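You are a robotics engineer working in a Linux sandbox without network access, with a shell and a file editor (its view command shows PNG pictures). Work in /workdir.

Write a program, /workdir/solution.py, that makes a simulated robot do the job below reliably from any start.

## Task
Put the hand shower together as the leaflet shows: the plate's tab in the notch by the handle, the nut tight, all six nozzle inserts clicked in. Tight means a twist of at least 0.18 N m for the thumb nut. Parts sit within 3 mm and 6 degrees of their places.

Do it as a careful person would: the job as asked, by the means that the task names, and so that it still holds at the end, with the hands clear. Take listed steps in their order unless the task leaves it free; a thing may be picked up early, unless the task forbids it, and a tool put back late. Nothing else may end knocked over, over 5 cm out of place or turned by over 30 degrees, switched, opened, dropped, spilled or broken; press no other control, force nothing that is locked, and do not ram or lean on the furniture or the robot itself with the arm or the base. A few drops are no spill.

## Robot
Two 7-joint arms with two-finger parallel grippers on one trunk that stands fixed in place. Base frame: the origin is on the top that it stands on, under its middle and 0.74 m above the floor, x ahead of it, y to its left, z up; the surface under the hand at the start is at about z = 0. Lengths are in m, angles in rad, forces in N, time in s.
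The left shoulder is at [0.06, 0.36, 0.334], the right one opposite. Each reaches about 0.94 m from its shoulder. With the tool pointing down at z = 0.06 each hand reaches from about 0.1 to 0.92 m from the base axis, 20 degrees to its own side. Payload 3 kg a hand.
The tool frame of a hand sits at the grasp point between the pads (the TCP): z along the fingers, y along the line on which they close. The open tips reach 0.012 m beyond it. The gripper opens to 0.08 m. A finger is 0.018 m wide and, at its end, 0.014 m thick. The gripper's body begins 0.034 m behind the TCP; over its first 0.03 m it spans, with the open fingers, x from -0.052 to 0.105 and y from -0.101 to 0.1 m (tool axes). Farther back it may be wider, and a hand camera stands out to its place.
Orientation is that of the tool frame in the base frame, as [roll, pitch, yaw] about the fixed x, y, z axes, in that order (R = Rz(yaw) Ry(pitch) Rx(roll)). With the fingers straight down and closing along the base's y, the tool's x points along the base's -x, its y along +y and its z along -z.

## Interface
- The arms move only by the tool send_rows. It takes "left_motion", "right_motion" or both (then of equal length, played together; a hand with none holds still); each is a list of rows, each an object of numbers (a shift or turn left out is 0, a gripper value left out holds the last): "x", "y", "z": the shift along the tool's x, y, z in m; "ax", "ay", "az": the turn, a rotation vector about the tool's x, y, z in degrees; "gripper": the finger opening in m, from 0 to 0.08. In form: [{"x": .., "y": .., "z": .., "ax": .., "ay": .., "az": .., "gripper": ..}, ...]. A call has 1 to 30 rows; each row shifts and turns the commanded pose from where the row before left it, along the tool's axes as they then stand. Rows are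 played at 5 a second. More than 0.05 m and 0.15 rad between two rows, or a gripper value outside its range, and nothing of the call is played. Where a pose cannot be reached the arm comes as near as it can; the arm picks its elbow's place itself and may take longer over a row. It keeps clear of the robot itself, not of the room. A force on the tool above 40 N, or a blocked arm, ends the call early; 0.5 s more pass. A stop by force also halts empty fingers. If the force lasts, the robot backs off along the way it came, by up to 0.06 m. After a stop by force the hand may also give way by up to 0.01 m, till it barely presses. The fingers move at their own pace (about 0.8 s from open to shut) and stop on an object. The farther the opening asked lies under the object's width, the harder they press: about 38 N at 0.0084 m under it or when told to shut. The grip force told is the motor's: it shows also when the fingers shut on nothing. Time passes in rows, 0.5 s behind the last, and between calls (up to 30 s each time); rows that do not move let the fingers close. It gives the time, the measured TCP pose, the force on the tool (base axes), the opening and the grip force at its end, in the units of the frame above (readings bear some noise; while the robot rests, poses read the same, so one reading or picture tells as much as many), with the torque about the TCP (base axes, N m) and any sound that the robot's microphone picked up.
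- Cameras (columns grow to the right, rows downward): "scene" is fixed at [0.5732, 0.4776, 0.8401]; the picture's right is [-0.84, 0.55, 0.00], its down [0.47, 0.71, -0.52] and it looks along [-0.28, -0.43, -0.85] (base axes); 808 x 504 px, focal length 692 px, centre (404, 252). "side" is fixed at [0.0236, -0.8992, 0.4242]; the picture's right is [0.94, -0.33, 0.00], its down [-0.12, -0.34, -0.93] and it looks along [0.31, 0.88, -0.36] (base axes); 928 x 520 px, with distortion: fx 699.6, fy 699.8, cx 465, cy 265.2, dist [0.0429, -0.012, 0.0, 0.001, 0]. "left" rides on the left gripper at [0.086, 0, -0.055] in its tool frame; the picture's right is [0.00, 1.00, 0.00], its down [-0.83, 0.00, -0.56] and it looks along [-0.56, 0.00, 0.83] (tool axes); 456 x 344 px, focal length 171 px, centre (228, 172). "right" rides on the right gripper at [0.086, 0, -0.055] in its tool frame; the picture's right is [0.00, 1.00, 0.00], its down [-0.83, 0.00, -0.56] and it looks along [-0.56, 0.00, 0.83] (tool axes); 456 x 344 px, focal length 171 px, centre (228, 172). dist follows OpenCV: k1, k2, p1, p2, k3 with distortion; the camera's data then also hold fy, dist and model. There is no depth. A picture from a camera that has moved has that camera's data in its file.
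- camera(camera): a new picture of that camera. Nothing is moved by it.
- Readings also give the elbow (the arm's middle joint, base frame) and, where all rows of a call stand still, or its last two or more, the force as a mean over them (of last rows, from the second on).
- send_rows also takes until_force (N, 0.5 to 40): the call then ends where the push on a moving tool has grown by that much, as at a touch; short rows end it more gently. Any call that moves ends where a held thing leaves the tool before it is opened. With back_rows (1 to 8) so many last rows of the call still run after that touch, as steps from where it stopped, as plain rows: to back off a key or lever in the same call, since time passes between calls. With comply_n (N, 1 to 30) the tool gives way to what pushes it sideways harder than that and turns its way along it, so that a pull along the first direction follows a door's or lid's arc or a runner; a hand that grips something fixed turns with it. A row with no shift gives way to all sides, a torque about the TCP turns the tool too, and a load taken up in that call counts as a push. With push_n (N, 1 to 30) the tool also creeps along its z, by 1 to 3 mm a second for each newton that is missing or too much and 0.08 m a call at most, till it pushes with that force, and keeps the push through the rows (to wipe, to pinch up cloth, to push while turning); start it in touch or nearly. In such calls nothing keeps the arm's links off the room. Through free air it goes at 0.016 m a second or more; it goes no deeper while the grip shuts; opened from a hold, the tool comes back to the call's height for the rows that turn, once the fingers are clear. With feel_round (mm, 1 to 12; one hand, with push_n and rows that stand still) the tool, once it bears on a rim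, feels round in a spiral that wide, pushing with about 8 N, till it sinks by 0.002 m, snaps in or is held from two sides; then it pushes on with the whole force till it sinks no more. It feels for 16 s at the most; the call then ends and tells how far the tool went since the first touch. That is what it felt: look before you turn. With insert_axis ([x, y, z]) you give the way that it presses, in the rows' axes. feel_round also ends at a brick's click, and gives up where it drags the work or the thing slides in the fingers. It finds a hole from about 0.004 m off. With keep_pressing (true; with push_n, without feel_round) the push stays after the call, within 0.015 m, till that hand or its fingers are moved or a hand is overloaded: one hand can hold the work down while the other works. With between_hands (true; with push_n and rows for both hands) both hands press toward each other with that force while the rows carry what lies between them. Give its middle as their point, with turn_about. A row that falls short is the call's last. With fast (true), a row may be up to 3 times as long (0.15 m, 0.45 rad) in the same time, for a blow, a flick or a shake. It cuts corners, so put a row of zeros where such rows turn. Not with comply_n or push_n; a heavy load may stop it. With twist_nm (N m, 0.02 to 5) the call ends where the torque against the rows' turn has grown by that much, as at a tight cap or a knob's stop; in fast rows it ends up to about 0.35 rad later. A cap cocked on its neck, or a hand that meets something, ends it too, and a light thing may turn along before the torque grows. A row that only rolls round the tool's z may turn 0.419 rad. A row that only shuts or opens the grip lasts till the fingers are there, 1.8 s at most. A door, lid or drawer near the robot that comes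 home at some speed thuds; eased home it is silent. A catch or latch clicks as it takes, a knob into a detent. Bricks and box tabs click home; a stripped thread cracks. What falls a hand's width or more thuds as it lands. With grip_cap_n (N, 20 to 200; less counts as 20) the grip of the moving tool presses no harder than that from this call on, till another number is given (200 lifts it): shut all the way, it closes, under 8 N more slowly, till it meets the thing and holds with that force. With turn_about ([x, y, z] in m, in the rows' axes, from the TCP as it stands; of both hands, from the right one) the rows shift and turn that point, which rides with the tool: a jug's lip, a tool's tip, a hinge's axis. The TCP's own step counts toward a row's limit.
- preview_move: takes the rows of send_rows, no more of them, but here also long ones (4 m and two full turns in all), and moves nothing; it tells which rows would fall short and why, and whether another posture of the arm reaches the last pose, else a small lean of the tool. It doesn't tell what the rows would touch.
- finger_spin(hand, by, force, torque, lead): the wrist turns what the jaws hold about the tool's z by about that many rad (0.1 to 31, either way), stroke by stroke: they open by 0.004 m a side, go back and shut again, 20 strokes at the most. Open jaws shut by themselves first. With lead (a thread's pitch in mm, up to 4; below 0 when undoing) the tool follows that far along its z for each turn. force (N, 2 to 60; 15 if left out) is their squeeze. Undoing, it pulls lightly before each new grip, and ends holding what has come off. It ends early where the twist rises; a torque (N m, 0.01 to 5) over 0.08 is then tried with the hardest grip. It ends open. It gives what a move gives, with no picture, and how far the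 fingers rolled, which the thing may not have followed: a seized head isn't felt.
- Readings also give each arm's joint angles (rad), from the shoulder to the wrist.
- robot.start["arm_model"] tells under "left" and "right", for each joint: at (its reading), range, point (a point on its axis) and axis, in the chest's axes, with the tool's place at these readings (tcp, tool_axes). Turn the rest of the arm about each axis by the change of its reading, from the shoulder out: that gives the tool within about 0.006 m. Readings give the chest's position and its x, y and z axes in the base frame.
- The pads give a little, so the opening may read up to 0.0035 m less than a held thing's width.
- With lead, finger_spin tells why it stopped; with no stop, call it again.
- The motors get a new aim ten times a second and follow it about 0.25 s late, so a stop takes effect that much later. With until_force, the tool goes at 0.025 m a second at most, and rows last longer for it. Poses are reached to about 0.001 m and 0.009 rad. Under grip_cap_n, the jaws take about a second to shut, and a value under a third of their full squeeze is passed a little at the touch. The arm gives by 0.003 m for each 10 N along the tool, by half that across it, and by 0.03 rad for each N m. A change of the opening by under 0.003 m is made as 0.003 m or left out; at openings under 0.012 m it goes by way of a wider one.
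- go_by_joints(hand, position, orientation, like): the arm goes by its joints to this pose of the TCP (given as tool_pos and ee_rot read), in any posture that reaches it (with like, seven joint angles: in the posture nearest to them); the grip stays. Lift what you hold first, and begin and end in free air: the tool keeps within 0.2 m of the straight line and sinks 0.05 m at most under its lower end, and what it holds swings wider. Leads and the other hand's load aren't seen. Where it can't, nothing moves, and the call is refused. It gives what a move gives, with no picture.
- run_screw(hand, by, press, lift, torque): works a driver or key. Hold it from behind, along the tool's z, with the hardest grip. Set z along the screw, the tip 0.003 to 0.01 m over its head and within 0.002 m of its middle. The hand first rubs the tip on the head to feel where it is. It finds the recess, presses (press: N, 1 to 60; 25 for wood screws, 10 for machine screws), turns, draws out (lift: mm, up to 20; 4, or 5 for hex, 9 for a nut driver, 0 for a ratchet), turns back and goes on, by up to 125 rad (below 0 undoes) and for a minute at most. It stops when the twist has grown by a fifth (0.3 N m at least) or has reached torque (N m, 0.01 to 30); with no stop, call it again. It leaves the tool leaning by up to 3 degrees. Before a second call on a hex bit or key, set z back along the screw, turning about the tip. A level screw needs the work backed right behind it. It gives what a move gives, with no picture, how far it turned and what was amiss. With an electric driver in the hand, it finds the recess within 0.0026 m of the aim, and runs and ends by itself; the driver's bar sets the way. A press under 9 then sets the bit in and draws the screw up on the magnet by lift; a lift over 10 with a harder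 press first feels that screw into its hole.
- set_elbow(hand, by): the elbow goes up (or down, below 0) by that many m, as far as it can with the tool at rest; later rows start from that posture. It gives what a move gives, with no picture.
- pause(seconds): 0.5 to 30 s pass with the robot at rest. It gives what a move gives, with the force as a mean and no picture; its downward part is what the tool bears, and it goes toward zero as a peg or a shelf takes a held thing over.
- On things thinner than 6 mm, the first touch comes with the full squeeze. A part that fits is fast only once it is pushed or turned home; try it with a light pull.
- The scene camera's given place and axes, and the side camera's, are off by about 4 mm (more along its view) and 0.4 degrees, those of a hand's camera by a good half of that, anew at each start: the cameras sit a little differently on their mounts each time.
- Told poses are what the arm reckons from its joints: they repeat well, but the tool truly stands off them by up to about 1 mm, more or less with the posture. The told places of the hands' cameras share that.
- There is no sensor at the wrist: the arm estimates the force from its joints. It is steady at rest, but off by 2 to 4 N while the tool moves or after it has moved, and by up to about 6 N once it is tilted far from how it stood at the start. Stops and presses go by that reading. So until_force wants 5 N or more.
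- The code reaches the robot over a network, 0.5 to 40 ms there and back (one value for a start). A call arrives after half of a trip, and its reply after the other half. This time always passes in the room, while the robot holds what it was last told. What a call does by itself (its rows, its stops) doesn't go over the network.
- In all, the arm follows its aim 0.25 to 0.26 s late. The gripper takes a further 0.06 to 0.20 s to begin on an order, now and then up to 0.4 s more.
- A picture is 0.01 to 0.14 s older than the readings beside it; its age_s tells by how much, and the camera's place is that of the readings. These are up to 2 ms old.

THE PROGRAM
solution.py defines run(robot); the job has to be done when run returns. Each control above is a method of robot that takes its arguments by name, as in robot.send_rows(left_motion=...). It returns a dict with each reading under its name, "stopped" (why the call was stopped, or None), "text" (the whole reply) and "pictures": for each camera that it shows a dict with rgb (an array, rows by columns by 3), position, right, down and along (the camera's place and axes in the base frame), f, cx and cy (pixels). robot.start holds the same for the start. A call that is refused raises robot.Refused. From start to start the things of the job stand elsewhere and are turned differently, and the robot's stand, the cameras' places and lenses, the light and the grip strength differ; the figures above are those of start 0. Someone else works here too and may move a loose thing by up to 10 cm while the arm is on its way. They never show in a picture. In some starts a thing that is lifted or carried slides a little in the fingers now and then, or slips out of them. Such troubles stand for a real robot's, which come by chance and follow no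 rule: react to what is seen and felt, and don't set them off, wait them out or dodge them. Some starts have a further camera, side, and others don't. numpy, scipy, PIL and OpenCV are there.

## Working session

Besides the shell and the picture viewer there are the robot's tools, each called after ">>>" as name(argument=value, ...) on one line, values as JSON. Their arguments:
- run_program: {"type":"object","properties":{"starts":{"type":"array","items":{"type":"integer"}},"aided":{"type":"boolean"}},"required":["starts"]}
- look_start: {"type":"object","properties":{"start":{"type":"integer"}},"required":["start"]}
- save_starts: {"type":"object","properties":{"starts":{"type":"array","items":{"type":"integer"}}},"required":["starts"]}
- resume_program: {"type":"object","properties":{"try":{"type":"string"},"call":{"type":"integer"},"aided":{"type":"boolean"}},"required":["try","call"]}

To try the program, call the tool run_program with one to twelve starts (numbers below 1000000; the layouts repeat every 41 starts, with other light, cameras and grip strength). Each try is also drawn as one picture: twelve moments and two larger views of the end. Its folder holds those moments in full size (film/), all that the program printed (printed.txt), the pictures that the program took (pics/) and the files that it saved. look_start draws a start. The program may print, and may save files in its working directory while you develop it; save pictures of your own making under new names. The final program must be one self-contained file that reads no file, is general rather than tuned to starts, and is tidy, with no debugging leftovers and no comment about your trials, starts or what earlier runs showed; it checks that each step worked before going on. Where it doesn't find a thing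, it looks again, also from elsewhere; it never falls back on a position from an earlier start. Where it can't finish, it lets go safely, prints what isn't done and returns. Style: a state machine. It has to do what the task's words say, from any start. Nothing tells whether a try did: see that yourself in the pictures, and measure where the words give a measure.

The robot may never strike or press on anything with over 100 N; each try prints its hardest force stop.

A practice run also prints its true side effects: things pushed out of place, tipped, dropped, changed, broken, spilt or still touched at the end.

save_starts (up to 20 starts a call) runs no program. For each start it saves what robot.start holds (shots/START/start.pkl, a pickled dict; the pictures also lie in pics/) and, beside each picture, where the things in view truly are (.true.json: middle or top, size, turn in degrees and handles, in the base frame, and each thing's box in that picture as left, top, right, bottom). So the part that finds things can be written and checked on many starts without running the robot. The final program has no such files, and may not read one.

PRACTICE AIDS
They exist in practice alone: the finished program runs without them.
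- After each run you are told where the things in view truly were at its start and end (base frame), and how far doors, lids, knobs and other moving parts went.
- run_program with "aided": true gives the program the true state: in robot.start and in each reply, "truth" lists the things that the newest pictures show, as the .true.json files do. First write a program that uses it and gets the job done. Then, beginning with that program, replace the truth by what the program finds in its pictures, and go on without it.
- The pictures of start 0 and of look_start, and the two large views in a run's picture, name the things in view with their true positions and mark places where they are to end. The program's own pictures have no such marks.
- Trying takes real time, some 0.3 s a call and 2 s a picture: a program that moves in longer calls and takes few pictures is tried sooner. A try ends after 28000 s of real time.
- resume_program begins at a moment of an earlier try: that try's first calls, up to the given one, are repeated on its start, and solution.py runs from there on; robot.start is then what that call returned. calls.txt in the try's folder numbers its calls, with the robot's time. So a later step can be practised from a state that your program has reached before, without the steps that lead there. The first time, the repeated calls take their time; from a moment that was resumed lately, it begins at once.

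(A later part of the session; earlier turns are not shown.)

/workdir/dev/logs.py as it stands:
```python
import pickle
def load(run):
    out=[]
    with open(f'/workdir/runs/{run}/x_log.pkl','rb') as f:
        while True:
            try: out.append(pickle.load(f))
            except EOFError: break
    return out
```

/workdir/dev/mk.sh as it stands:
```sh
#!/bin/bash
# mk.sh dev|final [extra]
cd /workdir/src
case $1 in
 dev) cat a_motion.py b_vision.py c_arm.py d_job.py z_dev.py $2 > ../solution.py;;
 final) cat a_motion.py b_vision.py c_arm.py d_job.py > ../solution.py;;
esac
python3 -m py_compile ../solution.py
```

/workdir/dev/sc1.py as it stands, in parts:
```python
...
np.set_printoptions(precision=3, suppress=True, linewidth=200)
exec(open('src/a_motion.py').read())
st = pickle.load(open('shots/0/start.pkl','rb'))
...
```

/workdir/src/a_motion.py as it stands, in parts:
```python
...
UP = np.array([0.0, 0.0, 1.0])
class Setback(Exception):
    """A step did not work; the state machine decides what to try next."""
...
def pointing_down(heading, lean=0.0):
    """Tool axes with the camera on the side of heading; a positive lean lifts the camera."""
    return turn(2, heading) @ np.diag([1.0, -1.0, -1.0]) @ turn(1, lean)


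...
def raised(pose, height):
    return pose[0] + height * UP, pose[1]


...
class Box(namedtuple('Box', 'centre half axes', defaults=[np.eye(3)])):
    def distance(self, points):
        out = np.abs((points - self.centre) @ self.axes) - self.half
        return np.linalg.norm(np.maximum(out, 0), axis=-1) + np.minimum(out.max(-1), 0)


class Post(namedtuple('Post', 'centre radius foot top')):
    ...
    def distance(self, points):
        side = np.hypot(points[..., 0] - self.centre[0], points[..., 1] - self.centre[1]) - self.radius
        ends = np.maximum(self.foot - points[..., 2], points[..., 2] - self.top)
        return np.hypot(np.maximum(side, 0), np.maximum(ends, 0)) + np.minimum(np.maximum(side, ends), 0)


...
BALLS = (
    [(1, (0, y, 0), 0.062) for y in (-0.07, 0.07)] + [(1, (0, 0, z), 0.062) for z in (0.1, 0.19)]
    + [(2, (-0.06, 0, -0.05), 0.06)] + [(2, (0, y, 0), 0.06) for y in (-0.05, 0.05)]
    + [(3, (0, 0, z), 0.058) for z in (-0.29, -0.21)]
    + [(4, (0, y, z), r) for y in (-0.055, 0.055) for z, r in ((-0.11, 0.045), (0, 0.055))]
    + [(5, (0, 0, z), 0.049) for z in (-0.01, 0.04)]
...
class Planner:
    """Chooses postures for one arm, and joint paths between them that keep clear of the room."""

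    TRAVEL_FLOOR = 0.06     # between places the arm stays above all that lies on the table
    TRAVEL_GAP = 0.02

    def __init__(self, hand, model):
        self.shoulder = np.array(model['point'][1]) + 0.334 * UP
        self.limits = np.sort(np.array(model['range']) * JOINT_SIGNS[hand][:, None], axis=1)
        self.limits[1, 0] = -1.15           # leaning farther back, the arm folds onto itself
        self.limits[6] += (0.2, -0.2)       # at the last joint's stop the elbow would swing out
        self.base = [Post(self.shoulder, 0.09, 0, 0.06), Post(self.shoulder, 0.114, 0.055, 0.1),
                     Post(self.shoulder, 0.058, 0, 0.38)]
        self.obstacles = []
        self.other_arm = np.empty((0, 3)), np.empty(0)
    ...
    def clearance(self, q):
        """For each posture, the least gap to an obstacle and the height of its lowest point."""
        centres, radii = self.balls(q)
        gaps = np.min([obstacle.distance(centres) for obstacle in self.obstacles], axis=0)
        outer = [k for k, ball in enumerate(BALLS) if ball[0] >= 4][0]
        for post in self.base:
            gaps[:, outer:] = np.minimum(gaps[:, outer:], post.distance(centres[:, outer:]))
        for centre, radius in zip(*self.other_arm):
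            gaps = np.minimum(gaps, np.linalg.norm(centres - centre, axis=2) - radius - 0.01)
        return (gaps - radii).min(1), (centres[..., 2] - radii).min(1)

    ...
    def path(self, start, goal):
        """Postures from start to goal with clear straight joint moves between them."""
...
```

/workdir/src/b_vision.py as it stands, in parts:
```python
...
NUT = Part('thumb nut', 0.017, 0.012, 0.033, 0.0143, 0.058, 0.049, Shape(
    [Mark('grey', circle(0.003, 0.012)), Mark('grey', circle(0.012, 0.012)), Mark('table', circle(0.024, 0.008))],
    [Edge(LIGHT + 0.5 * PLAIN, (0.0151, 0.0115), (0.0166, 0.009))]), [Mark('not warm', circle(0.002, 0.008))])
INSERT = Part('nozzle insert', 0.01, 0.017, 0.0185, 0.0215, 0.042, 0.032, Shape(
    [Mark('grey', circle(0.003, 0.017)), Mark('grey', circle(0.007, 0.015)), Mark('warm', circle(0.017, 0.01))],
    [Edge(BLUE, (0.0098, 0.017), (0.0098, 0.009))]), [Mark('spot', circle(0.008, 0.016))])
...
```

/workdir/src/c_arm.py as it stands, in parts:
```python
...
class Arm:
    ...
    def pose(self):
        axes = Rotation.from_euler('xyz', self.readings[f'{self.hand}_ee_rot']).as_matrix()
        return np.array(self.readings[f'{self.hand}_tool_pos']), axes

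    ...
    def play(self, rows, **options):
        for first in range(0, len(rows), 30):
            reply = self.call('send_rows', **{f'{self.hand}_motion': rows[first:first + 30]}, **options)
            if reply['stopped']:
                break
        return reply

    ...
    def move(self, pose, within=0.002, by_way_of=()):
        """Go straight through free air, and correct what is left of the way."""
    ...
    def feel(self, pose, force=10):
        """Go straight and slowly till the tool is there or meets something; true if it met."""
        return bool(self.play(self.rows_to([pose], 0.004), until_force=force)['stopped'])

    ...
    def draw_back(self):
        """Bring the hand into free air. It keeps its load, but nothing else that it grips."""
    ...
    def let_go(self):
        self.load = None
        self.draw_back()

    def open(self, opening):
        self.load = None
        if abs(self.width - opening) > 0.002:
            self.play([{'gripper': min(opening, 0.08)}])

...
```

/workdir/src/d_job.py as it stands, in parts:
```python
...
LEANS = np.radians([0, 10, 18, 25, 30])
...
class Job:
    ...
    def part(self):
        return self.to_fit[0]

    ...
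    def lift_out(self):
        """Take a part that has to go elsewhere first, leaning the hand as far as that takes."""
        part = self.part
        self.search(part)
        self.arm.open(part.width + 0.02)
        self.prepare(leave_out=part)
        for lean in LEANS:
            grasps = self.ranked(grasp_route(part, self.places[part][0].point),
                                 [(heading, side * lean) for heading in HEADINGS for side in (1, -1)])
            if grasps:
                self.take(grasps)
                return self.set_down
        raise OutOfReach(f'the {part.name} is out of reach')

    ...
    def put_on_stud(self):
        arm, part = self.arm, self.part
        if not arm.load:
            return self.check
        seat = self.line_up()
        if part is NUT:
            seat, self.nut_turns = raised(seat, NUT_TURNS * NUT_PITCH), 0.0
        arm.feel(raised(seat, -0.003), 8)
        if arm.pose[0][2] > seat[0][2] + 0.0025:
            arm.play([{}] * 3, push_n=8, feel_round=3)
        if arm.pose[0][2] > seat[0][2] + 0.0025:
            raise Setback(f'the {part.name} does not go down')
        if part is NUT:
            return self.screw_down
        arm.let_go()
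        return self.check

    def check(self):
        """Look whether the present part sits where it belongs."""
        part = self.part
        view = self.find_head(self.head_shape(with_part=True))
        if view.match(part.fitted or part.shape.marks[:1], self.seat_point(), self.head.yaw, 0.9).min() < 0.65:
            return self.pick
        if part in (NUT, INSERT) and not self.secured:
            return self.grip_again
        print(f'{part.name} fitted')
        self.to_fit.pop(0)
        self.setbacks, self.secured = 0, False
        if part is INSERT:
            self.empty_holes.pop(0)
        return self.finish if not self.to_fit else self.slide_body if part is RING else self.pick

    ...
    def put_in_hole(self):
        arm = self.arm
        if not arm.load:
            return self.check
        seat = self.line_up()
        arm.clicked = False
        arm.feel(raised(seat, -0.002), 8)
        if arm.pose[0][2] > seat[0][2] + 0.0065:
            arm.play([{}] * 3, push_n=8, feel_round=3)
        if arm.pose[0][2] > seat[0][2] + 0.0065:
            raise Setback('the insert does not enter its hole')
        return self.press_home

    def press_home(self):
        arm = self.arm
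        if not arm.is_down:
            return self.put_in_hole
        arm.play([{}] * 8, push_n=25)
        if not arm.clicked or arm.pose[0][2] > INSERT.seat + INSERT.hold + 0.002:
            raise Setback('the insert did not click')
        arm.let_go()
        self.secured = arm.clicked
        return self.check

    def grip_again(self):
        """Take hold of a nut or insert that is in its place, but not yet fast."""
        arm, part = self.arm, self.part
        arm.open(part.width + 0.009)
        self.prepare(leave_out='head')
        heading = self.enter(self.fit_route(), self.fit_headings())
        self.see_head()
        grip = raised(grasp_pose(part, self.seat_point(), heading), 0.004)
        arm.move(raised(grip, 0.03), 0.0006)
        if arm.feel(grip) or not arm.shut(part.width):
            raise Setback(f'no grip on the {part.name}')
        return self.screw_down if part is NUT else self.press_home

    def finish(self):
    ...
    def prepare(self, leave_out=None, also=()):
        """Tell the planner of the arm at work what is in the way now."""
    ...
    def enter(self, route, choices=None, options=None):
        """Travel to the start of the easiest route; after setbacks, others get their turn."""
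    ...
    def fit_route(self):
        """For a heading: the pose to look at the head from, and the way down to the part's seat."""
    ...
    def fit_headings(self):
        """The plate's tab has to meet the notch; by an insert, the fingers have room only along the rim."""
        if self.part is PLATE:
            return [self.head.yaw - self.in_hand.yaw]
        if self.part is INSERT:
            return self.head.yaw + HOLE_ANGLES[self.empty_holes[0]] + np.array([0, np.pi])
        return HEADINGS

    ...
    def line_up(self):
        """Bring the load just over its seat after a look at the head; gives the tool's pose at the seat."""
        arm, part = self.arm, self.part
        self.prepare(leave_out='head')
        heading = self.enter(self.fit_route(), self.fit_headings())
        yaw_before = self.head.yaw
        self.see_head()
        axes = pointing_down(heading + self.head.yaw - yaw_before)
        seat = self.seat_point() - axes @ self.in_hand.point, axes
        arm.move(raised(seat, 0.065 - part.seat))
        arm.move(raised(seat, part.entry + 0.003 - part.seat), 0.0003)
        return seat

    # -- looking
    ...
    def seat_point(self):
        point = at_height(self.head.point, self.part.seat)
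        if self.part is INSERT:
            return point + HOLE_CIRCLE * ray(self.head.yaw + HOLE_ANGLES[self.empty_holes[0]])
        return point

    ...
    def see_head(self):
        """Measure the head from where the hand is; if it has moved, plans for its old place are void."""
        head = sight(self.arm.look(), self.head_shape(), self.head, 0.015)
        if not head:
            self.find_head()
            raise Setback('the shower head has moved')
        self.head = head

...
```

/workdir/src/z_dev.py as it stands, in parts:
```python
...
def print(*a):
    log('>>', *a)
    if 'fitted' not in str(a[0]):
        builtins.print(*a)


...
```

```bash
cd /workdir && cp -r src src_v023 && python - <<'EOF'
import re
def sub(path, old, new):
    s = open(path).read()
    assert s.count(old) == 1, (path, old, s.count(old))
    open(path, 'w').write(s.replace(old, new))
sub('src/a_motion.py', '''        outer = [k for k, ball in enumerate(BALLS) if ball[0] >= 4][0]
        for post in self.base:
            gaps[:, outer:] = np.minimum(gaps[:, outer:], post.distance(centres[:, outer:]))
''', '''        outer = [k for k, ball in enumerate(BALLS) if ball[0] >= 4][0]
        own = [post.distance(centres[:, outer:]) for post in self.base]
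        own += [np.linalg.norm(centres[:, outer:] - centres[:, [k]], axis=2) - radii[k] - self.OWN_GAP for k in range(3)]
        gaps[:, outer:] = np.min([gaps[:, outer:], *own], axis=0)
''')
sub('src/a_motion.py', '''    TRAVEL_GAP = 0.02
''', '''    TRAVEL_GAP = 0.02
    OWN_GAP = 0.034         # the robot keeps its wrist this far from its shoulder
''')
sub('src/b_vision.py', "0.0185, 0.0215, 0.042", "0.0185, 0.0222, 0.042")
sub('src/d_job.py', "for lean in LEANS:", "for lean in np.roll(LEANS, -self.setbacks):")
sub('src/d_job.py', '''        arm.feel(raised(seat, -0.003), 8)
        if arm.pose[0][2] > seat[0][2] + 0.0025:
            arm.play([{}] * 3, push_n=8, feel_round=3)
        if arm.pose[0][2] > seat[0][2] + 0.0025:
            raise Setback(f'the {part.name} does not go down')
''', '''        self.lower_to(seat, 0.0025 if part is NUT else 0.009)
''')
sub('src/d_job.py', '''        arm.feel(raised(seat, -0.002), 8)
        if arm.pose[0][2] > seat[0][2] + 0.0065:
            arm.play([{}] * 3, push_n=8, feel_round=3)
        if arm.pose[0][2] > seat[0][2] + 0.0065:
            raise Setback('the insert does not enter its hole')
        return self.press_home

    def press_home(self):
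        arm = self.arm
        if not arm.is_down:
            return self.put_in_hole
        arm.play([{}] * 8, push_n=25)
        if not arm.clicked or arm.pose[0][2] > INSERT.seat + INSERT.hold + 0.002:
            raise Setback('the insert did not click')
        arm.let_go()
        self.secured = arm.clicked
        return self.check
''', '''        self.lower_to(seat, 0.0065)
        arm.play([{}] * 8, push_n=25)
        arm.let_go()
        self.secured = arm.clicked
        return self.check

    def press_home(self):
        """Press with shut fingers on an insert that is in its hole, but has not clicked."""
        arm = self.arm
        arm.open(0.012)
        self.prepare(leave_out='head')
        heading = self.enter(self.fit_route(), self.fit_headings())
        self.see_head()
        top = self.seat_point() + (INSERT.height + 0.012) * UP, pointing_down(heading)
        arm.move(raised(top, 0.015), 0.0006)
        arm.feel(raised(top, -0.002), 8)
        arm.play([{}] * 8, push_n=28)
        arm.draw_back()
        if not arm.clicked:
            raise Setback('the insert does not click')
        self.secured = True
        return self.check
''')
sub('src/d_job.py', '''            return self.grip_again
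''', '''            return self.grip_again if part is NUT else self.press_home
''')
sub('src/d_job.py', "        return self.screw_down if part is NUT else self.press_home\n", "        return self.screw_down\n")
sub('src/d_job.py', '''        arm.move(raised(seat, 0.065 - part.seat))
        arm.move(raised(seat, part.entry + 0.003 - part.seat), 0.0003)
        return seat
''', '''        arm.move(raised(seat, 0.072 - part.seat))
        arm.move(raised(seat, part.entry + 0.009 - part.seat), 0.0003)
        return seat

    def lower_to(self, seat, within):
        """Lower the load to its seat; where it catches on the way, feel round for the opening."""
        arm = self.arm
        for attempt in range(3):
            if attempt < 2:
                arm.feel(raised(seat, -0.003), 8)
            else:
                arm.play([{}] * 3, push_n=8, feel_round=3)
            if arm.pose[0][2] < seat[0][2] + within:
                return
        raise Setback(f'the {self.part.name} does not go down')
''')
EOF
dev/mk.sh dev && OMP_NUM_THREADS=1 timeout 550 python dev/fake.py 22 13 3 2 5 8
```

```text
22 cpu 8 sim 581 calls 279 pics 53 ['The hand shower is put together.']
13 cpu 13 sim 649 calls 314 pics 55 ['The hand shower is put together.']
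3 cpu 8 sim 568 calls 274 pics 53 ['The hand shower is put together.']
2 cpu 9 sim 589 calls 284 pics 53 ['The hand shower is put together.']
5 cpu 10 sim 592 calls 284 pics 54 ['The hand shower is put together.']
8 cpu 8 sim 571 calls 274 pics 53 ['The hand shower is put together.']
```

```bash
cd /workdir && sed -i 's/arm.open(0.012)/arm.open(0.004)/' src/d_job.py && dev/mk.sh dev
```

```text
(no output)
```

>>> run_program(starts=[2,22,4,5,6,8,9,10], aided=true)

```text
start 2: the program ran to its end; ended at 630 s after 510 calls; force stops 0; side effects: none; picture: runs/024_start2/film.png
truly, at the start (base frame, m): shower body middle [0.203, -0.208, 0.028], turned -90.0 degrees; flow disc middle [0.205, 0.03, 0.005], turned -102.0 degrees; rotor middle [0.113, 0.091, 0.006], turned -90.0 degrees; face plate middle [0.339, 0.073, 0.01], turned -102.0 degrees; spray ring middle [0.396, 0.209, 0.004], turned -98.0 degrees; nozzle insert middle [0.349, -0.325, 0.015], turned -90.0 degrees; nozzle insert middle [0.349, -0.38, 0.015], turned -90.0 degrees; nozzle insert middle [0.349, -0.435, 0.015], turned -90.0 degrees; nozzle insert middle [0.401, -0.325, 0.015], turned -90.0 degrees; nozzle insert middle [0.401, -0.38, 0.015], turned -90.0 degrees; nozzle insert middle [0.401, -0.435, 0.015], turned -90.0 degrees; thumb nut middle [0.214, -0.471, 0.006], turned -109.0 degrees; leaflet middle [0.602, -0.082, 0.133], turned -93.0 degrees
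truly, at the end (base frame, m): shower body middle [0.279, 0.048, 0.028], turned -109.0 degrees; flow disc middle [0.304, 0.117, 0.017], turned -119.0 degrees; rotor middle [0.303, 0.117, 0.027], turned -34.0 degrees; face plate middle [0.303, 0.114, 0.04], turned -109.0 degrees; spray ring middle [0.304, 0.118, 0.044], turned -113.0 degrees; nozzle insert middle [0.268, 0.13, 0.041], turned -124.0 degrees; nozzle insert middle [0.34, 0.105, 0.041], turned -124.0 degrees; nozzle insert middle [0.311, 0.08, 0.041], turned 116.0 degrees; nozzle insert middle [0.275, 0.092, 0.041], turned -109.0 degrees; nozzle insert middle [0.297, 0.155, 0.041], turned -19.0 degrees; nozzle insert middle [0.333, 0.142, 0.041], turned -94.0 degrees; thumb nut middle [0.304, 0.117, 0.055], turned -171.0 degrees
pick: no grip on the spray ring
pick: the spray ring is no longer there
screw_down: the thumb nut jams
pick: the nozzle insert is not in sight
pick: the nozzle insert is not in sight
pick: the nozzle insert is not in sight
The hand shower is put together.

start 22: the program ran to its end; ended at 619 s after 510 calls; force stops 0; side effects: none; picture: runs/024_start22/film.png
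truly, at the start (base frame, m): shower body middle [0.19, -0.191, 0.028], turned -96.0 degrees; flow disc middle [0.161, 0.045, 0.005], turned -130.0 degrees; rotor middle [0.173, 0.146, 0.006], turned -91.0 degrees; face plate middle [0.35, -0.003, 0.01], turned -71.0 degrees; spray ring middle [0.296, 0.161, 0.004], turned -75.0 degrees; nozzle insert middle [0.349, -0.325, 0.015], turned -90.0 degrees; nozzle insert middle [0.349, -0.38, 0.015], turned -90.0 degrees; nozzle insert middle [0.349, -0.435, 0.015], turned -90.0 degrees; nozzle insert middle [0.401, -0.325, 0.015], turned -90.0 degrees; nozzle insert middle [0.401, -0.38, 0.015], turned -90.0 degrees; nozzle insert middle [0.401, -0.435, 0.015], turned -90.0 degrees; thumb nut middle [0.186, -0.366, 0.006], turned -73.0 degrees; leaflet middle [0.571, -0.022, 0.133], turned -82.0 degrees
truly, at the end (base frame, m): shower body middle [0.278, 0.05, 0.028], turned -112.0 degrees; face plate middle [0.305, 0.115, 0.04], turned -112.0 degrees; spray ring middle [0.306, 0.118, 0.044], turned 61.0 degrees; nozzle insert middle [0.271, 0.132, 0.041], turned 100.0 degrees; nozzle insert middle [0.336, 0.141, 0.041], turned 114.0 degrees; nozzle insert middle [0.341, 0.104, 0.041], turned -112.0 degrees; nozzle insert middle [0.276, 0.094, 0.041], turned -6.0 degrees; nozzle insert middle [0.301, 0.155, 0.041], turned 8.0 degrees; nozzle insert middle [0.312, 0.08, 0.041], turned -23.0 degrees; thumb nut middle [0.306, 0.117, 0.055], turned 100.0 degrees
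pick: no grip on the flow disc
pick: the flow disc is no longer there
lift_out: the right arm finds no way there
lift_out: the right arm finds no way there
lift_out: the right arm finds no way there
pick: the nozzle insert is not in sight
pick: the nozzle insert is not in sight
The hand shower is put together.

start 4: the program ran to its end; ended at 562 s after 445 calls; force stops 0; side effects: none; picture: runs/024_start4/film.png
truly, at the start (base frame, m): shower body middle [0.253, -0.334, 0.028], turned -90.0 degrees; flow disc middle [0.142, -0.063, 0.005], turned -60.0 degrees; rotor middle [0.182, 0.027, 0.006], turned -76.0 degrees; face plate middle [0.353, -0.034, 0.01], turned -56.0 degrees; spray ring middle [0.269, 0.098, 0.004], turned -114.0 degrees; nozzle insert middle [0.349, -0.425, 0.015], turned -90.0 degrees; nozzle insert middle [0.349, -0.48, 0.015], turned -90.0 degrees; nozzle insert middle [0.349, -0.535, 0.015], turned -90.0 degrees; nozzle insert middle [0.401, -0.425, 0.015], turned -90.0 degrees; nozzle insert middle [0.401, -0.48, 0.015], turned -90.0 degrees; nozzle insert middle [0.401, -0.535, 0.015], turned -90.0 degrees; thumb nut middle [0.147, -0.51, 0.006], turned -108.0 degrees; leaflet middle [0.604, -0.224, 0.133], turned -91.0 degrees
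truly, at the end (base frame, m): shower body middle [0.296, 0.044, 0.028], turned -95.0 degrees; flow disc middle [0.302, 0.117, 0.017], turned -65.0 degrees; rotor middle [0.302, 0.117, 0.027], turned -126.0 degrees; face plate middle [0.302, 0.113, 0.04], turned -95.0 degrees; spray ring middle [0.302, 0.117, 0.044], turned -174.0 degrees; nozzle insert middle [0.28, 0.086, 0.041], turned 145.0 degrees; nozzle insert middle [0.324, 0.148, 0.041], turned -80.0 degrees; nozzle insert middle [0.318, 0.082, 0.041], turned 9.0 degrees; nozzle insert middle [0.264, 0.12, 0.041], turned 71.0 degrees; nozzle insert middle [0.286, 0.151, 0.041], turned -6.0 degrees; nozzle insert middle [0.34, 0.113, 0.041], turned 40.0 degrees; thumb nut middle [0.302, 0.117, 0.055], turned -173.0 degrees
lift_out: the thumb nut is no longer there
The hand shower is put together.

start 5: the program ran to its end; ended at 557 s after 471 calls; force stops 0; side effects: none; picture: runs/024_start5/film.png
truly, at the start (base frame, m): shower body middle [0.233, -0.307, 0.028], turned -85.0 degrees; flow disc middle [0.258, -0.046, 0.005], turned -105.0 degrees; rotor middle [0.113, 0.033, 0.006], turned -76.0 degrees; face plate middle [0.402, 0.017, 0.01], turned -86.0 degrees; spray ring middle [0.221, 0.071, 0.004], turned -105.0 degrees; nozzle insert middle [0.349, -0.375, 0.015], turned -90.0 degrees; nozzle insert middle [0.349, -0.43, 0.015], turned -90.0 degrees; nozzle insert middle [0.349, -0.485, 0.015], turned -90.0 degrees; nozzle insert middle [0.401, -0.375, 0.015], turned -90.0 degrees; nozzle insert middle [0.401, -0.43, 0.015], turned -90.0 degrees; nozzle insert middle [0.401, -0.485, 0.015], turned -90.0 degrees; thumb nut middle [0.122, -0.49, 0.006],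 turned -108.0 degrees; leaflet middle [0.586, -0.193, 0.133], turned -91.0 degrees
truly, at the end (base frame, m): shower body middle [0.29, 0.041, 0.028], turned -100.0 degrees; flow disc middle [0.303, 0.113, 0.017], turned -151.0 degrees; rotor middle [0.303, 0.113, 0.027], turned -170.0 degrees; face plate middle [0.302, 0.11, 0.04], turned -101.0 degrees; spray ring middle [0.303, 0.113, 0.044], turned 177.0 degrees; nozzle insert middle [0.278, 0.085, 0.041], turned 126.0 degrees; nozzle insert middle [0.291, 0.149, 0.041], turned 141.0 degrees; nozzle insert middle [0.315, 0.077, 0.041], turned 121.0 degrees; nozzle insert middle [0.266, 0.121, 0.041], turned 34.0 degrees; nozzle insert middle [0.328, 0.142, 0.041], turned -97.0 degrees; nozzle insert middle [0.34, 0.106, 0.041], turned 21.0 degrees; thumb nut middle [0.303, 0.113, 0.055], turned -123.0 degrees
lift_out: the thumb nut is no longer there
hold_handle: the right arm finds no way there
The hand shower is put together.

start 6: the program ran to its end; ended at 580 s after 478 calls; force stops 0; side effects: none; picture: runs/024_start6/film.png
truly, at the start (base frame, m): shower body middle [0.2, -0.258, 0.028], turned -90.0 degrees; flow disc middle [0.225, -0.067, 0.005], turned -124.0 degrees; rotor middle [0.144, -0.048, 0.006], turned -70.0 degrees; face plate middle [0.359, 0.042, 0.01], turned -80.0 degrees; spray ring middle [0.218, 0.141, 0.004], turned -103.0 degrees; nozzle insert middle [0.349, -0.375, 0.015], turned -90.0 degrees; nozzle insert middle [0.349, -0.43, 0.015], turned -90.0 degrees; nozzle insert middle [0.349, -0.485, 0.015], turned -90.0 degrees; nozzle insert middle [0.401, -0.375, 0.015], turned -90.0 degrees; nozzle insert middle [0.401, -0.43, 0.015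], turned -90.0 degrees; nozzle insert middle [0.401, -0.485, 0.015], turned -90.0 degrees; thumb nut middle [0.212, -0.428, 0.006], turned -65.0 degrees; leaflet middle [0.561, -0.048, 0.133], turned -95.0 degrees
truly, at the end (base frame, m): shower body middle [0.284, 0.042, 0.028], turned -110.0 degrees; flow disc middle [0.308, 0.111, 0.017], turned -143.0 degrees; rotor middle [0.308, 0.111, 0.027], turned -74.0 degrees; face plate middle [0.307, 0.108, 0.04], turned -109.0 degrees; spray ring middle [0.308, 0.111, 0.044], turned 108.0 degrees; nozzle insert middle [0.272, 0.124, 0.041], turned -123.0 degrees; nozzle insert middle [0.337, 0.136, 0.041], turned 132.0 degrees; nozzle insert middle [0.316, 0.074, 0.041], turned -90.0 degrees; nozzle insert middle [0.28, 0.086, 0.041], turned -93.0 degrees; nozzle insert middle [0.301, 0.149, 0.041], turned -16.0 degrees; nozzle insert middle [0.344, 0.099, 0.041], turned 26.0 degrees; thumb nut middle [0.309, 0.111, 0.055], turned 116.0 degrees
The hand shower is put together.

start 8: the program ran to its end; ended at 655 s after 508 calls; force stops 0; side effects: none; picture: runs/024_start8/film.png
truly, at the start (base frame, m): shower body middle [0.292, -0.308, 0.028], turned -81.0 degrees; flow disc middle [0.357, -0.068, 0.005], turned -93.0 degrees; rotor middle [0.319, 0.015, 0.006], turned -115.0 degrees; face plate middle [0.444, 0.063, 0.01], turned -94.0 degrees; spray ring middle [0.276, 0.083, 0.004], turned -103.0 degrees; nozzle insert middle [0.399, -0.375, 0.015], turned -90.0 degrees; nozzle insert middle [0.399, -0.43, 0.015], turned -90.0 degrees; nozzle insert middle [0.399, -0.485, 0.015], turned -90.0 degrees; nozzle insert middle [0.451, -0.375, 0.015], turned -90.0 degrees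; nozzle insert middle [0.451, -0.43, 0.015], turned -90.0 degrees; nozzle insert middle [0.451, -0.485, 0.015], turned -90.0 degrees; thumb nut middle [0.317, -0.487, 0.006], turned -125.0 degrees; leaflet middle [0.606, -0.244, 0.133], turned -87.0 degrees
truly, at the end (base frame, m): shower body middle [0.301, 0.044, 0.028], turned -89.0 degrees; flow disc middle [0.301, 0.117, 0.017], turned -117.0 degrees; rotor middle [0.3, 0.117, 0.027], turned -153.0 degrees; face plate middle [0.3, 0.114, 0.04], turned -89.0 degrees; spray ring middle [0.3, 0.117, 0.044], turned -164.0 degrees; nozzle insert middle [0.281, 0.151, 0.041], turned -19.0 degrees; nozzle insert middle [0.319, 0.151, 0.041], turned -87.0 degrees; nozzle insert middle [0.32, 0.085, 0.041], turned -59.0 degrees; nozzle insert middle [0.419, 0.028, 0.009], turned 42.0 degrees; nozzle insert middle [0.262, 0.117, 0.041], turned 60.0 degrees; nozzle insert middle [0.338, 0.118, 0.041], turned 74.0 degrees; thumb nut middle [0.3, 0.117, 0.055], turned 79.0 degrees
put_in_hole: the nozzle insert left the fingers
pick: the nozzle insert is not in sight
pick: the nozzle insert is not in sight
pick: the nozzle insert is not in sight
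pick: the nozzle insert is not in sight
pick: the nozzle insert is not in sight
pick: the nozzle insert is not in sight
pick: the nozzle insert is not in sight
pick: the nozzle insert is not in sight
pick: the nozzle insert is not in sight
Not done: nozzle insert

start 9: the program ran to its end; ended at 592 s after 461 calls; force stops 0; side effects: none; picture: runs/024_start9/film.png
truly, at the start (base frame, m): shower body middle [0.232, -0.282, 0.028], turned -100.0 degrees; flow disc middle [0.113, -0.043, 0.005], turned -76.0 degrees; rotor middle [0.137, 0.069, 0.006], turned -73.0 degrees; face plate middle [0.378, 0.062, 0.01], turned -95.0 degrees; spray ring middle [0.204, 0.155, 0.004], turned -54.0 degrees; nozzle insert middle [0.349, -0.375, 0.015], turned -90.0 degrees; nozzle insert middle [0.349, -0.43, 0.015], turned -90.0 degrees; nozzle insert middle [0.349, -0.485, 0.015], turned -90.0 degrees; nozzle insert middle [0.401, -0.375, 0.015], turned -90.0 degrees; nozzle insert middle [0.401, -0.43, 0.015], turned -90.0 degrees; nozzle insert middle [0.401, -0.485, 0.015], turned -90.0 degrees; thumb nut middle [0.134, -0.508, 0.006], turned -111.0 degrees; leaflet middle [0.593, -0.165, 0.133], turned -89.0 degrees
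truly, at the end (base frame, m): shower body middle [0.294, 0.045, 0.028], turned -97.0 degrees; flow disc middle [0.304, 0.117, 0.017], turned -133.0 degrees; rotor middle [0.304, 0.117, 0.027], turned 52.0 degrees; face plate middle [0.303, 0.114, 0.04], turned -97.0 degrees; spray ring middle [0.304, 0.118, 0.044], turned -114.0 degrees; nozzle insert middle [0.281, 0.087, 0.041], turned 129.0 degrees; nozzle insert middle [0.327, 0.148, 0.041], turned 116.0 degrees; nozzle insert middle [0.319, 0.083, 0.041], turned 144.0 degrees; nozzle insert middle [0.266, 0.122, 0.041], turned 53.0 degrees; nozzle insert middle [0.289, 0.153, 0.041], turned 23.0 degrees; nozzle insert middle [0.341, 0.113, 0.041], turned 6.0 degrees; thumb nut middle [0.304, 0.117, 0.055], turned -171.0 degrees
The hand shower is put together.

start 10: the program ran to its end; ended at 519 s after 429 calls; force stops 0; side effects: none; picture: runs/024_start10/film.png
truly, at the start (base frame, m): shower body middle [0.218, -0.293, 0.028], turned -111.0 degrees; flow disc middle [0.225, -0.049, 0.005], turned -94.0 degrees; rotor middle [0.105, -0.048, 0.006], turned -62.0 degrees; face plate middle [0.375, -0.005, 0.01], turned -85.0 degrees; spray ring middle [0.214, 0.045, 0.004], turned -112.0 degrees; nozzle insert middle [0.349, -0.425, 0.015], turned -90.0 degrees; nozzle insert middle [0.349, -0.48, 0.015], turned -90.0 degrees; nozzle insert middle [0.349, -0.535, 0.015], turned -90.0 degrees; nozzle insert middle [0.401, -0.425, 0.015], turned -90.0 degrees; nozzle insert middle [0.401, -0.48, 0.015], turned -90.0 degrees; nozzle insert middle [0.401, -0.535, 0.015], turned -90.0 degrees; thumb nut middle [0.218, -0.479, 0.006], turned -77.0 degrees; leaflet middle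 [0.584, -0.26, 0.133], turned -95.0 degrees
truly, at the end (base frame, m): shower body middle [0.28, 0.044, 0.028], turned -109.0 degrees; flow disc middle [0.304, 0.113, 0.017], turned -106.0 degrees; face plate middle [0.303, 0.11, 0.04], turned -109.0 degrees; spray ring middle [0.303, 0.114, 0.044], turned -160.0 degrees; nozzle insert middle [0.268, 0.126, 0.041], turned -109.0 degrees; nozzle insert middle [0.332, 0.138, 0.041], turned -94.0 degrees; nozzle insert middle [0.311, 0.076, 0.041], turned -5.0 degrees; nozzle insert middle [0.275, 0.089, 0.041], turned -80.0 degrees; nozzle insert middle [0.297, 0.151, 0.041], turned -4.0 degrees; nozzle insert middle [0.34, 0.101, 0.041], turned 70.0 degrees; thumb nut middle [0.304, 0.113, 0.055], turned 123.0 degrees
The hand shower is put together.
```

```bash
cd /workdir; grep -H "SLID\|left the" runs/024*/x_dev.txt | cut -c1-250; echo; grep -H -c "feel_round" runs/024*/x_dev.txt; grep -H "== press_home\|== grip_again" runs/024*/x_dev.txt; grep -H -B6 -A3 "jams" runs/024_start2/x_dev.txt | cut -c1-250
```

```text
runs/024_start2/x_dev.txt:      SLID rotor [0.2 1.  4.6] tilt 0 dyaw -0.0 w 0.0262
runs/024_start2/x_dev.txt:      SLID rotor [1.4 1.  4.1] tilt 0 dyaw -0.0 w 0.0262
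runs/024_start4/x_dev.txt:      SLID nozzle insert [-0.5  0.1 -2. ] tilt 0 dyaw -0.0 w 0.0174
runs/024_start4/x_dev.txt:      SLID nozzle insert [-0.4 -0.9 -1.1] tilt 7 dyaw -0.0 w 0.0174
runs/024_start4/x_dev.txt:      SLID nozzle insert [-0.2 -0.6 -1.3] tilt 7 dyaw -0.0 w 0.0174
runs/024_start4/x_dev.txt:      SLID nozzle insert [ 0.9 -0.5 -1.3] tilt 4 dyaw -0.0 w 0.0176
runs/024_start4/x_dev.txt:      SLID nozzle insert [ 0.8  0.1 -1. ] tilt 4 dyaw -0.0 w 0.0185
runs/024_start5/x_dev.txt:      SLID nozzle insert [-0.4 -1.2 -0.4] tilt 2 dyaw -0.0 w 0.0176
runs/024_start5/x_dev.txt:      SLID nozzle insert [-0.8 -1.  -0.4] tilt 2 dyaw -0.0 w 0.0176
runs/024_start6/x_dev.txt:      SLID face plate [-0.2 -0.5  5.3] tilt 1 dyaw 0.5 w 0.0279
runs/024_start6/x_dev.txt:      SLID nozzle insert [-0.8 -0.7  1.6] tilt 7 dyaw -0.0 w 0.0173
runs/024_start8/x_dev.txt:      SLID nozzle insert [-0.7 -0.9 -1.5] tilt 10 dyaw -0.0 w 0.0175
runs/024_start8/x_dev.txt:      SLID nozzle insert [-0.8 -1.  -1.6] tilt 10 dyaw -0.0 w 0.0175
runs/024_start8/x_dev.txt:      SLID nozzle insert [-0.3  0.1 -1.4] tilt 4 dyaw -0.0 w 0.0175
runs/024_start8/x_dev.txt:      SLID nozzle insert [-0.4  0.9 -1.8] tilt 4 dyaw -0.0 w 0.0173
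runs/024_start8/x_dev.txt:      SLID nozzle insert [-0.8 -0.2 -0.8] tilt 2 dyaw -0.0 w 0.0173
runs/024_start8/x_dev.txt:      SLID nozzle insert [-1.5 -0.3 -0.9] tilt 2 dyaw -0.0 w 0.018
runs/024_start8/x_dev.txt:      note right go_by_joints {} 494.8 [0.3524 0.1394 0.1461] [-18.4, 23.8, 1.9] w 0.0 ['heard: thud', 'stopped (right hand): the held thing left the tool; the commanded pose is now the measured one']
runs/024_start8/x_dev.txt:>> put_in_hole: the nozzle insert left the fingers

runs/024_start10/x_dev.txt:0
runs/024_start2/x_dev.txt:0
runs/024_start22/x_dev.txt:0
runs/024_start4/x_dev.txt:0
runs/024_start5/x_dev.txt:0
runs/024_start6/x_dev.txt:0
runs/024_start8/x_dev.txt:0
runs/024_start9/x_dev.txt:0
runs/024_start2/x_dev.txt:== grip_again thumb nut t=335.2 cpu=21 turns=3.54
runs/024_start4/x_dev.txt:== press_home nozzle insert t=456.5 cpu=24 turns=5.62
runs/024_start8/x_dev.txt:== press_home nozzle insert t=389.3 cpu=19 turns=5.57
runs/024_start2/x_dev.txt-      in hand thumb nut [-0.4  0.5  0.2] tilt 0 dyaw -0.0 w 0.0329
runs/024_start2/x_dev.txt-      note left send_rows {'until_force': 8} 264.0 [0.2995 0.1085 0.0705] [-0.5, -1.6, 0.2] w 0.0329 ["stopped in row 4 (left hand): the force on the tool changed by as much as was asked; the commanded pose now lies on the r
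runs/024_start2/x_dev.txt-== screw_down thumb nut t=264.0 cpu=21 turns=0.00
runs/024_start2/x_dev.txt-      note left send_rows {} 291.4 [0.2998 0.1084 0.0674] [0.2, -1.7, 0.8] w 0.0329 ['stopped in row 6 (left hand): the torque grew by the amount asked; the commanded pose is now the measured one']
runs/024_start2/x_dev.txt-      note left send_rows {} 323.6 [0.2997 0.1086 0.0655] [-0.4, -1.1, 0.2] w 0.0333 ['stopped in row 4 (left hand): the torque grew by the amount asked; the commanded pose is now the measured one']
runs/024_start2/x_dev.txt-      note left send_rows {} 331.9 [0.3001 0.1082 0.0654] [0.0, -0.7, -0.3] w 0.0329 ['stopped in row 13 (left hand): the torque grew by the amount asked; the commanded pose is now the measured one']
runs/024_start2/x_dev.txt:>> screw_down: the thumb nut jams
runs/024_start2/x_dev.txt-== screw_down thumb nut t=333.7 cpu=21 turns=3.54
runs/024_start2/x_dev.txt-== put_on_stud thumb nut t=333.7 cpu=21 turns=3.54
runs/024_start2/x_dev.txt-== check thumb nut t=333.7 cpu=21 turns=3.54
```

View /workdir/runs/024_start8/film.png

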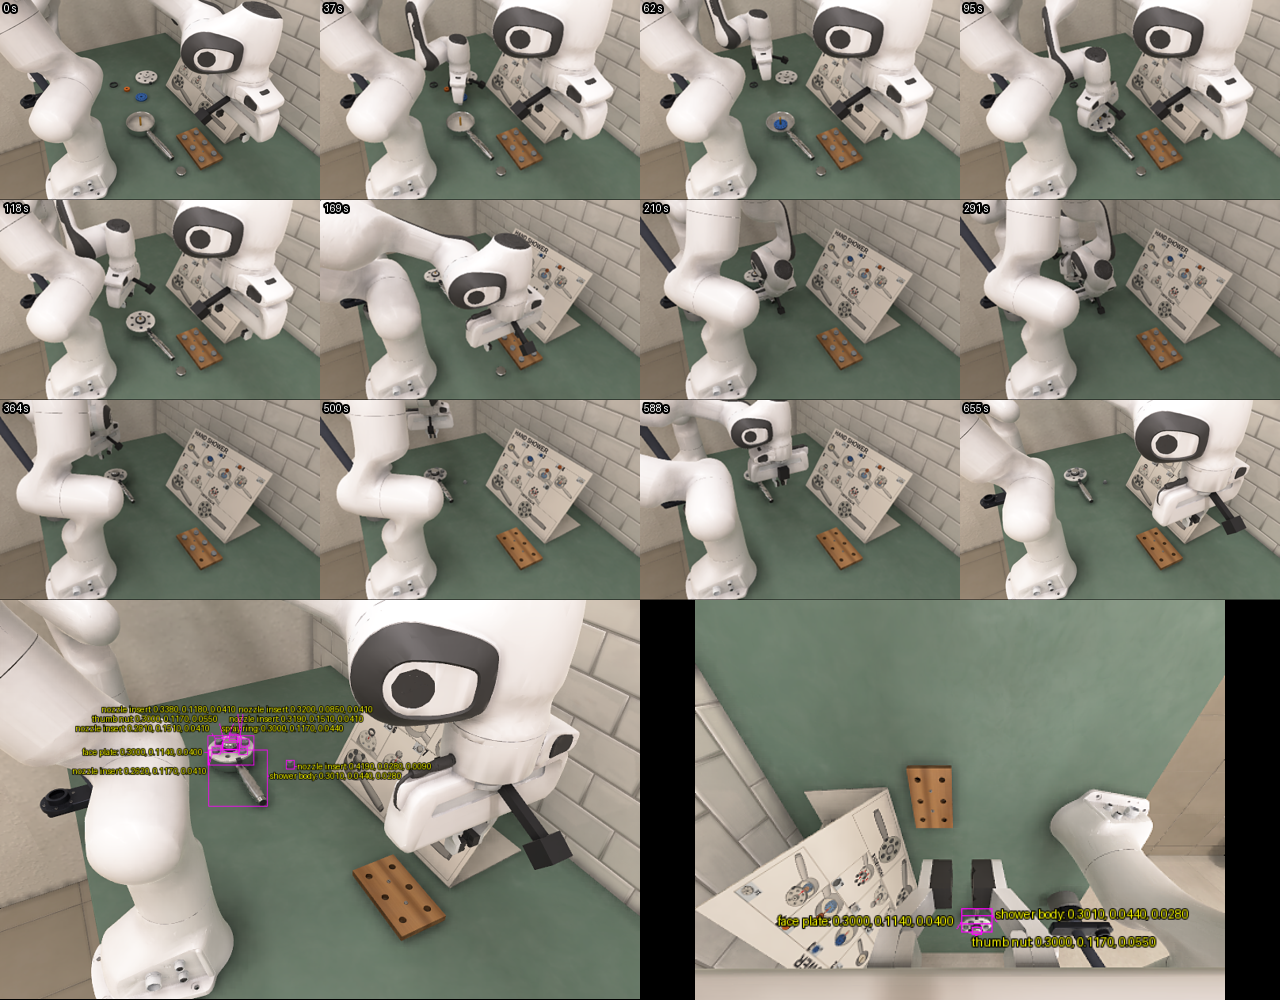

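```bash
cd /workdir && grep -n -B14 -A6 "left the fingers" runs/024_start8/x_dev.txt | cut -c1-250; grep -n "SLID\|in hand\|== p\|snap\|push_n" runs/024_start8/x_dev.txt | sed -n '/insert/,$p' | cut -c1-160 | head -70; python - <<'EOF'
import sys; sys.path.insert(0,'dev')
from logs import load
L=load('024_start8')
for t in L[-1]['truth'] or []: print(t)
for e in L[::-1]:
    c=[t for t in e['truth'] if t['name']=='nozzle insert' and t['centre'][2]<.012]
    if c: print(e['n'],c); break
EOF
```

```text
173-      seat [0.2639 0.1155 0.0541]
174-      look 60 ['line_up', 'put_in_hole'] t=472.0
175-      SLID nozzle insert [-1.5 -0.3 -0.9] tilt 2 dyaw -0.0 w 0.018
176-      note right send_rows {'until_force': 8} 473.7 [0.2645 0.116  0.0609] [-0.7, -0.6, 0.8] w 0.018 ["stopped in row 6 (right hand): the force on the tool changed by as much as was asked; the commanded pose now lies on the row's line, as far alo
177-      note right send_rows {'until_force': 8} 474.7 [0.2644 0.1158 0.06  ] [-1.4, -2.0, 0.3] w 0.018 ["stopped in row 3 (right hand): the force on the tool changed by as much as was asked; the commanded pose now lies on the row's line, as far alo
178-      note right send_rows {'push_n': 25} 476.8 [0.265  0.1172 0.0532] [-2.4, -6.2, 25.0] w 0.018 ['heard: snap']
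179-== check nozzle insert t=480.4 cpu=21 turns=5.57
180-      look 61 ['find_head', 'check'] t=481.4
181->> nozzle insert fitted
182-== pick nozzle insert t=481.4 cpu=21 turns=5.57
183-      look 62 ['take', 'pick'] t=486.1
184-      note right send_rows {'until_force': 10} 489.3 [ 0.4498 -0.3755  0.0282] [-1.5, -1.7, -0.9] w 0.038 []
185-== put_in_hole nozzle insert t=491.5 cpu=22 turns=5.57
186-      note right go_by_joints {} 494.8 [0.3524 0.1394 0.1461] [-18.4, 23.8, 1.9] w 0.0 ['heard: thud', 'stopped (right hand): the held thing left the tool; the commanded pose is now the measured one']
187:>> put_in_hole: the nozzle insert left the fingers
188-== put_in_hole nozzle insert t=497.2 cpu=22 turns=5.57
189-== check nozzle insert t=497.2 cpu=22 turns=5.57
190-      look 63 ['find_head', 'check'] t=498.5
191-== pick nozzle insert t=498.5 cpu=22 turns=5.57
192-      look 64 ['survey', 'search'] t=500.2
193-      look 65 ['survey', 'search'] t=501.8
105:== pick nozzle insert t=329.9 cpu=17 turns=5.57
108:== put_in_hole nozzle insert t=345.0 cpu=18 turns=5.57
110:      in hand nozzle insert [-0.   0.2 -0.4] tilt 0 dyaw -0.0 w 0.0175
113:      in hand nozzle insert [-0.5  1.  -1.1] tilt 1 dyaw -0.0 w 0.0175
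115:      note right send_rows {'push_n': 25} 357.6 [0.3199 0.0777 0.0528] [-4.2, -5.2, 25.5] w 0.018 ['heard: snap']
119:== pick nozzle insert t=362.5 cpu=18 turns=5.57
122:== put_in_hole nozzle insert t=373.5 cpu=19 turns=5.57
124:      SLID nozzle insert [-0.7 -0.9 -1.5] tilt 10 dyaw -0.0 w 0.0175
127:      SLID nozzle insert [-0.8 -1.  -1.6] tilt 10 dyaw -0.0 w 0.0175
129:      note right send_rows {'push_n': 25} 384.7 [0.3378 0.1132 0.0518] [-3.7, -3.9, 23.2] w 0.0182 []
132:== press_home nozzle insert t=389.3 cpu=19 turns=5.57
135:      note right send_rows {'push_n': 28} 398.5 [0.3377 0.1143 0.0605] [-6.4, -6.6, 28.2] w 0.0047 ['heard: snap']
139:== pick nozzle insert t=401.4 cpu=19 turns=5.57
142:== put_in_hole nozzle insert t=412.2 cpu=20 turns=5.57
144:      SLID nozzle insert [-0.3  0.1 -1.4] tilt 4 dyaw -0.0 w 0.0175
147:      SLID nozzle insert [-0.4  0.9 -1.8] tilt 4 dyaw -0.0 w 0.0173
149:      note right send_rows {'push_n': 25} 424.2 [0.3188 0.1478 0.0534] [-4.0, -5.7, 23.1] w 0.018 ['heard: snap']
153:== pick nozzle insert t=428.1 cpu=20 turns=5.57
156:== put_in_hole nozzle insert t=438.2 cpu=20 turns=5.57
158:      in hand nozzle insert [-0.6  1.1  0.5] tilt 0 dyaw -0.0 w 0.0165
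161:      in hand nozzle insert [-1.   1.1  1. ] tilt 0 dyaw -0.0 w 0.0165
163:      note right send_rows {'push_n': 25} 448.9 [0.2822 0.1477 0.0545] [-3.7, -6.3, 25.4] w 0.0175 ['heard: snap']
167:== pick nozzle insert t=453.2 cpu=21 turns=5.57
170:== put_in_hole nozzle insert t=464.4 cpu=21 turns=5.57
172:      SLID nozzle insert [-0.8 -0.2 -0.8] tilt 2 dyaw -0.0 w 0.0173
175:      SLID nozzle insert [-1.5 -0.3 -0.9] tilt 2 dyaw -0.0 w 0.018
178:      note right send_rows {'push_n': 25} 476.8 [0.265  0.1172 0.0532] [-2.4, -6.2, 25.0] w 0.018 ['heard: snap']
182:== pick nozzle insert t=481.4 cpu=21 turns=5.57
185:== put_in_hole nozzle insert t=491.5 cpu=22 turns=5.57
188:== put_in_hole nozzle insert t=497.2 cpu=22 turns=5.57
191:== pick nozzle insert t=498.5 cpu=22 turns=5.57
197:== pick nozzle insert t=506.3 cpu=23 turns=5.57
204:== pick nozzle insert t=535.2 cpu=25 turns=5.57
209:== pick nozzle insert t=546.7 cpu=26 turns=5.57
214:== pick nozzle insert t=559.1 cpu=27 turns=5.57
220:== pick nozzle insert t=578.1 cpu=29 turns=5.57
225:== pick nozzle insert t=587.7 cpu=30 turns=5.57
231:== pick nozzle insert t=601.7 cpu=31 turns=5.57
238:== pick nozzle insert t=633.6 cpu=33 turns=5.57
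{'name': 'shower body', 'centre': [0.301, 0.044, 0.028], 'size': [0.258, 0.112, 0.056], 'yaw': -89.0, 'tilt': 0, 'foot_top_z': [0.0, 0.057]}
{'name': 'flow disc', 'centre': [0.301, 0.117, 0.017], 'size': [0.054, 0.054, 0.009], 'yaw': -117.0, 'tilt': 0, 'foot_top_z': [0.012, 0.021]}
{'name': 'rotor', 'centre': [0.3, 0.117, 0.027], 'size': [0.028, 0.028, 0.012], 'yaw': -153.0, 'tilt': 0, 'foot_top_z': [0.021, 0.033]}
{'name': 'face plate', 'centre': [0.3, 0.114, 0.04], 'size': [0.119, 0.112, 0.019], 'yaw': -89.0, 'tilt': 0, 'foot_top_z': [0.03, 0.049]}
{'name': 'spray ring', 'centre': [0.3, 0.117, 0.044], 'size': [0.041, 0.041, 0.008], 'yaw': -164.0, 'tilt': 0, 'foot_top_z': [0.04, 0.048]}
{'name': 'nozzle insert', 'centre': [0.281, 0.151, 0.041], 'size': [0.02, 0.02, 0.017], 'yaw': -19.0, 'tilt': 0, 'foot_top_z': [0.032, 0.049]}
{'name': 'nozzle insert', 'centre': [0.319, 0.151, 0.041], 'size': [0.02, 0.02, 0.017], 'yaw': -87.0, 'tilt': 0, 'foot_top_z': [0.032, 0.049]}
{'name': 'nozzle insert', 'centre': [0.32, 0.085, 0.041], 'size': [0.02, 0.02, 0.017], 'yaw': -59.0, 'tilt': 0, 'foot_top_z': [0.032, 0.049]}
{'name': 'nozzle insert', 'centre': [0.419, 0.028, 0.009], 'size': [0.02, 0.02, 0.017], 'yaw': 42.0, 'tilt': 180, 'foot_top_z': [0.0, 0.017]}
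{'name': 'nozzle insert', 'centre': [0.262, 0.117, 0.041], 'size': [0.02, 0.02, 0.017], 'yaw': 60.0, 'tilt': 0, 'foot_top_z': [0.032, 0.049]}
{'name': 'nozzle insert', 'centre': [0.338, 0.118, 0.041], 'size': [0.02, 0.02, 0.017], 'yaw': 74.0, 'tilt': 0, 'foot_top_z': [0.032, 0.049]}
{'name': 'thumb nut', 'centre': [0.3, 0.117, 0.055], 'size': [0.034, 0.034, 0.012], 'yaw': 79.0, 'tilt': 0, 'foot_top_z': [0.049, 0.061]}
{'name': 'leaflet', 'centre': [0.606, -0.244, 0.133], 'size': [0.42, 0.193, 0.265], 'yaw': -87.0, 'tilt': 0, 'foot_top_z': [0.0, 0.265]}
98 [{'name': 'nozzle insert', 'centre': [0.419, 0.028, 0.009], 'size': [0.02, 0.02, 0.017], 'yaw': 42.0, 'tilt': 180, 'foot_top_z': [0.0, 0.017]}]
```

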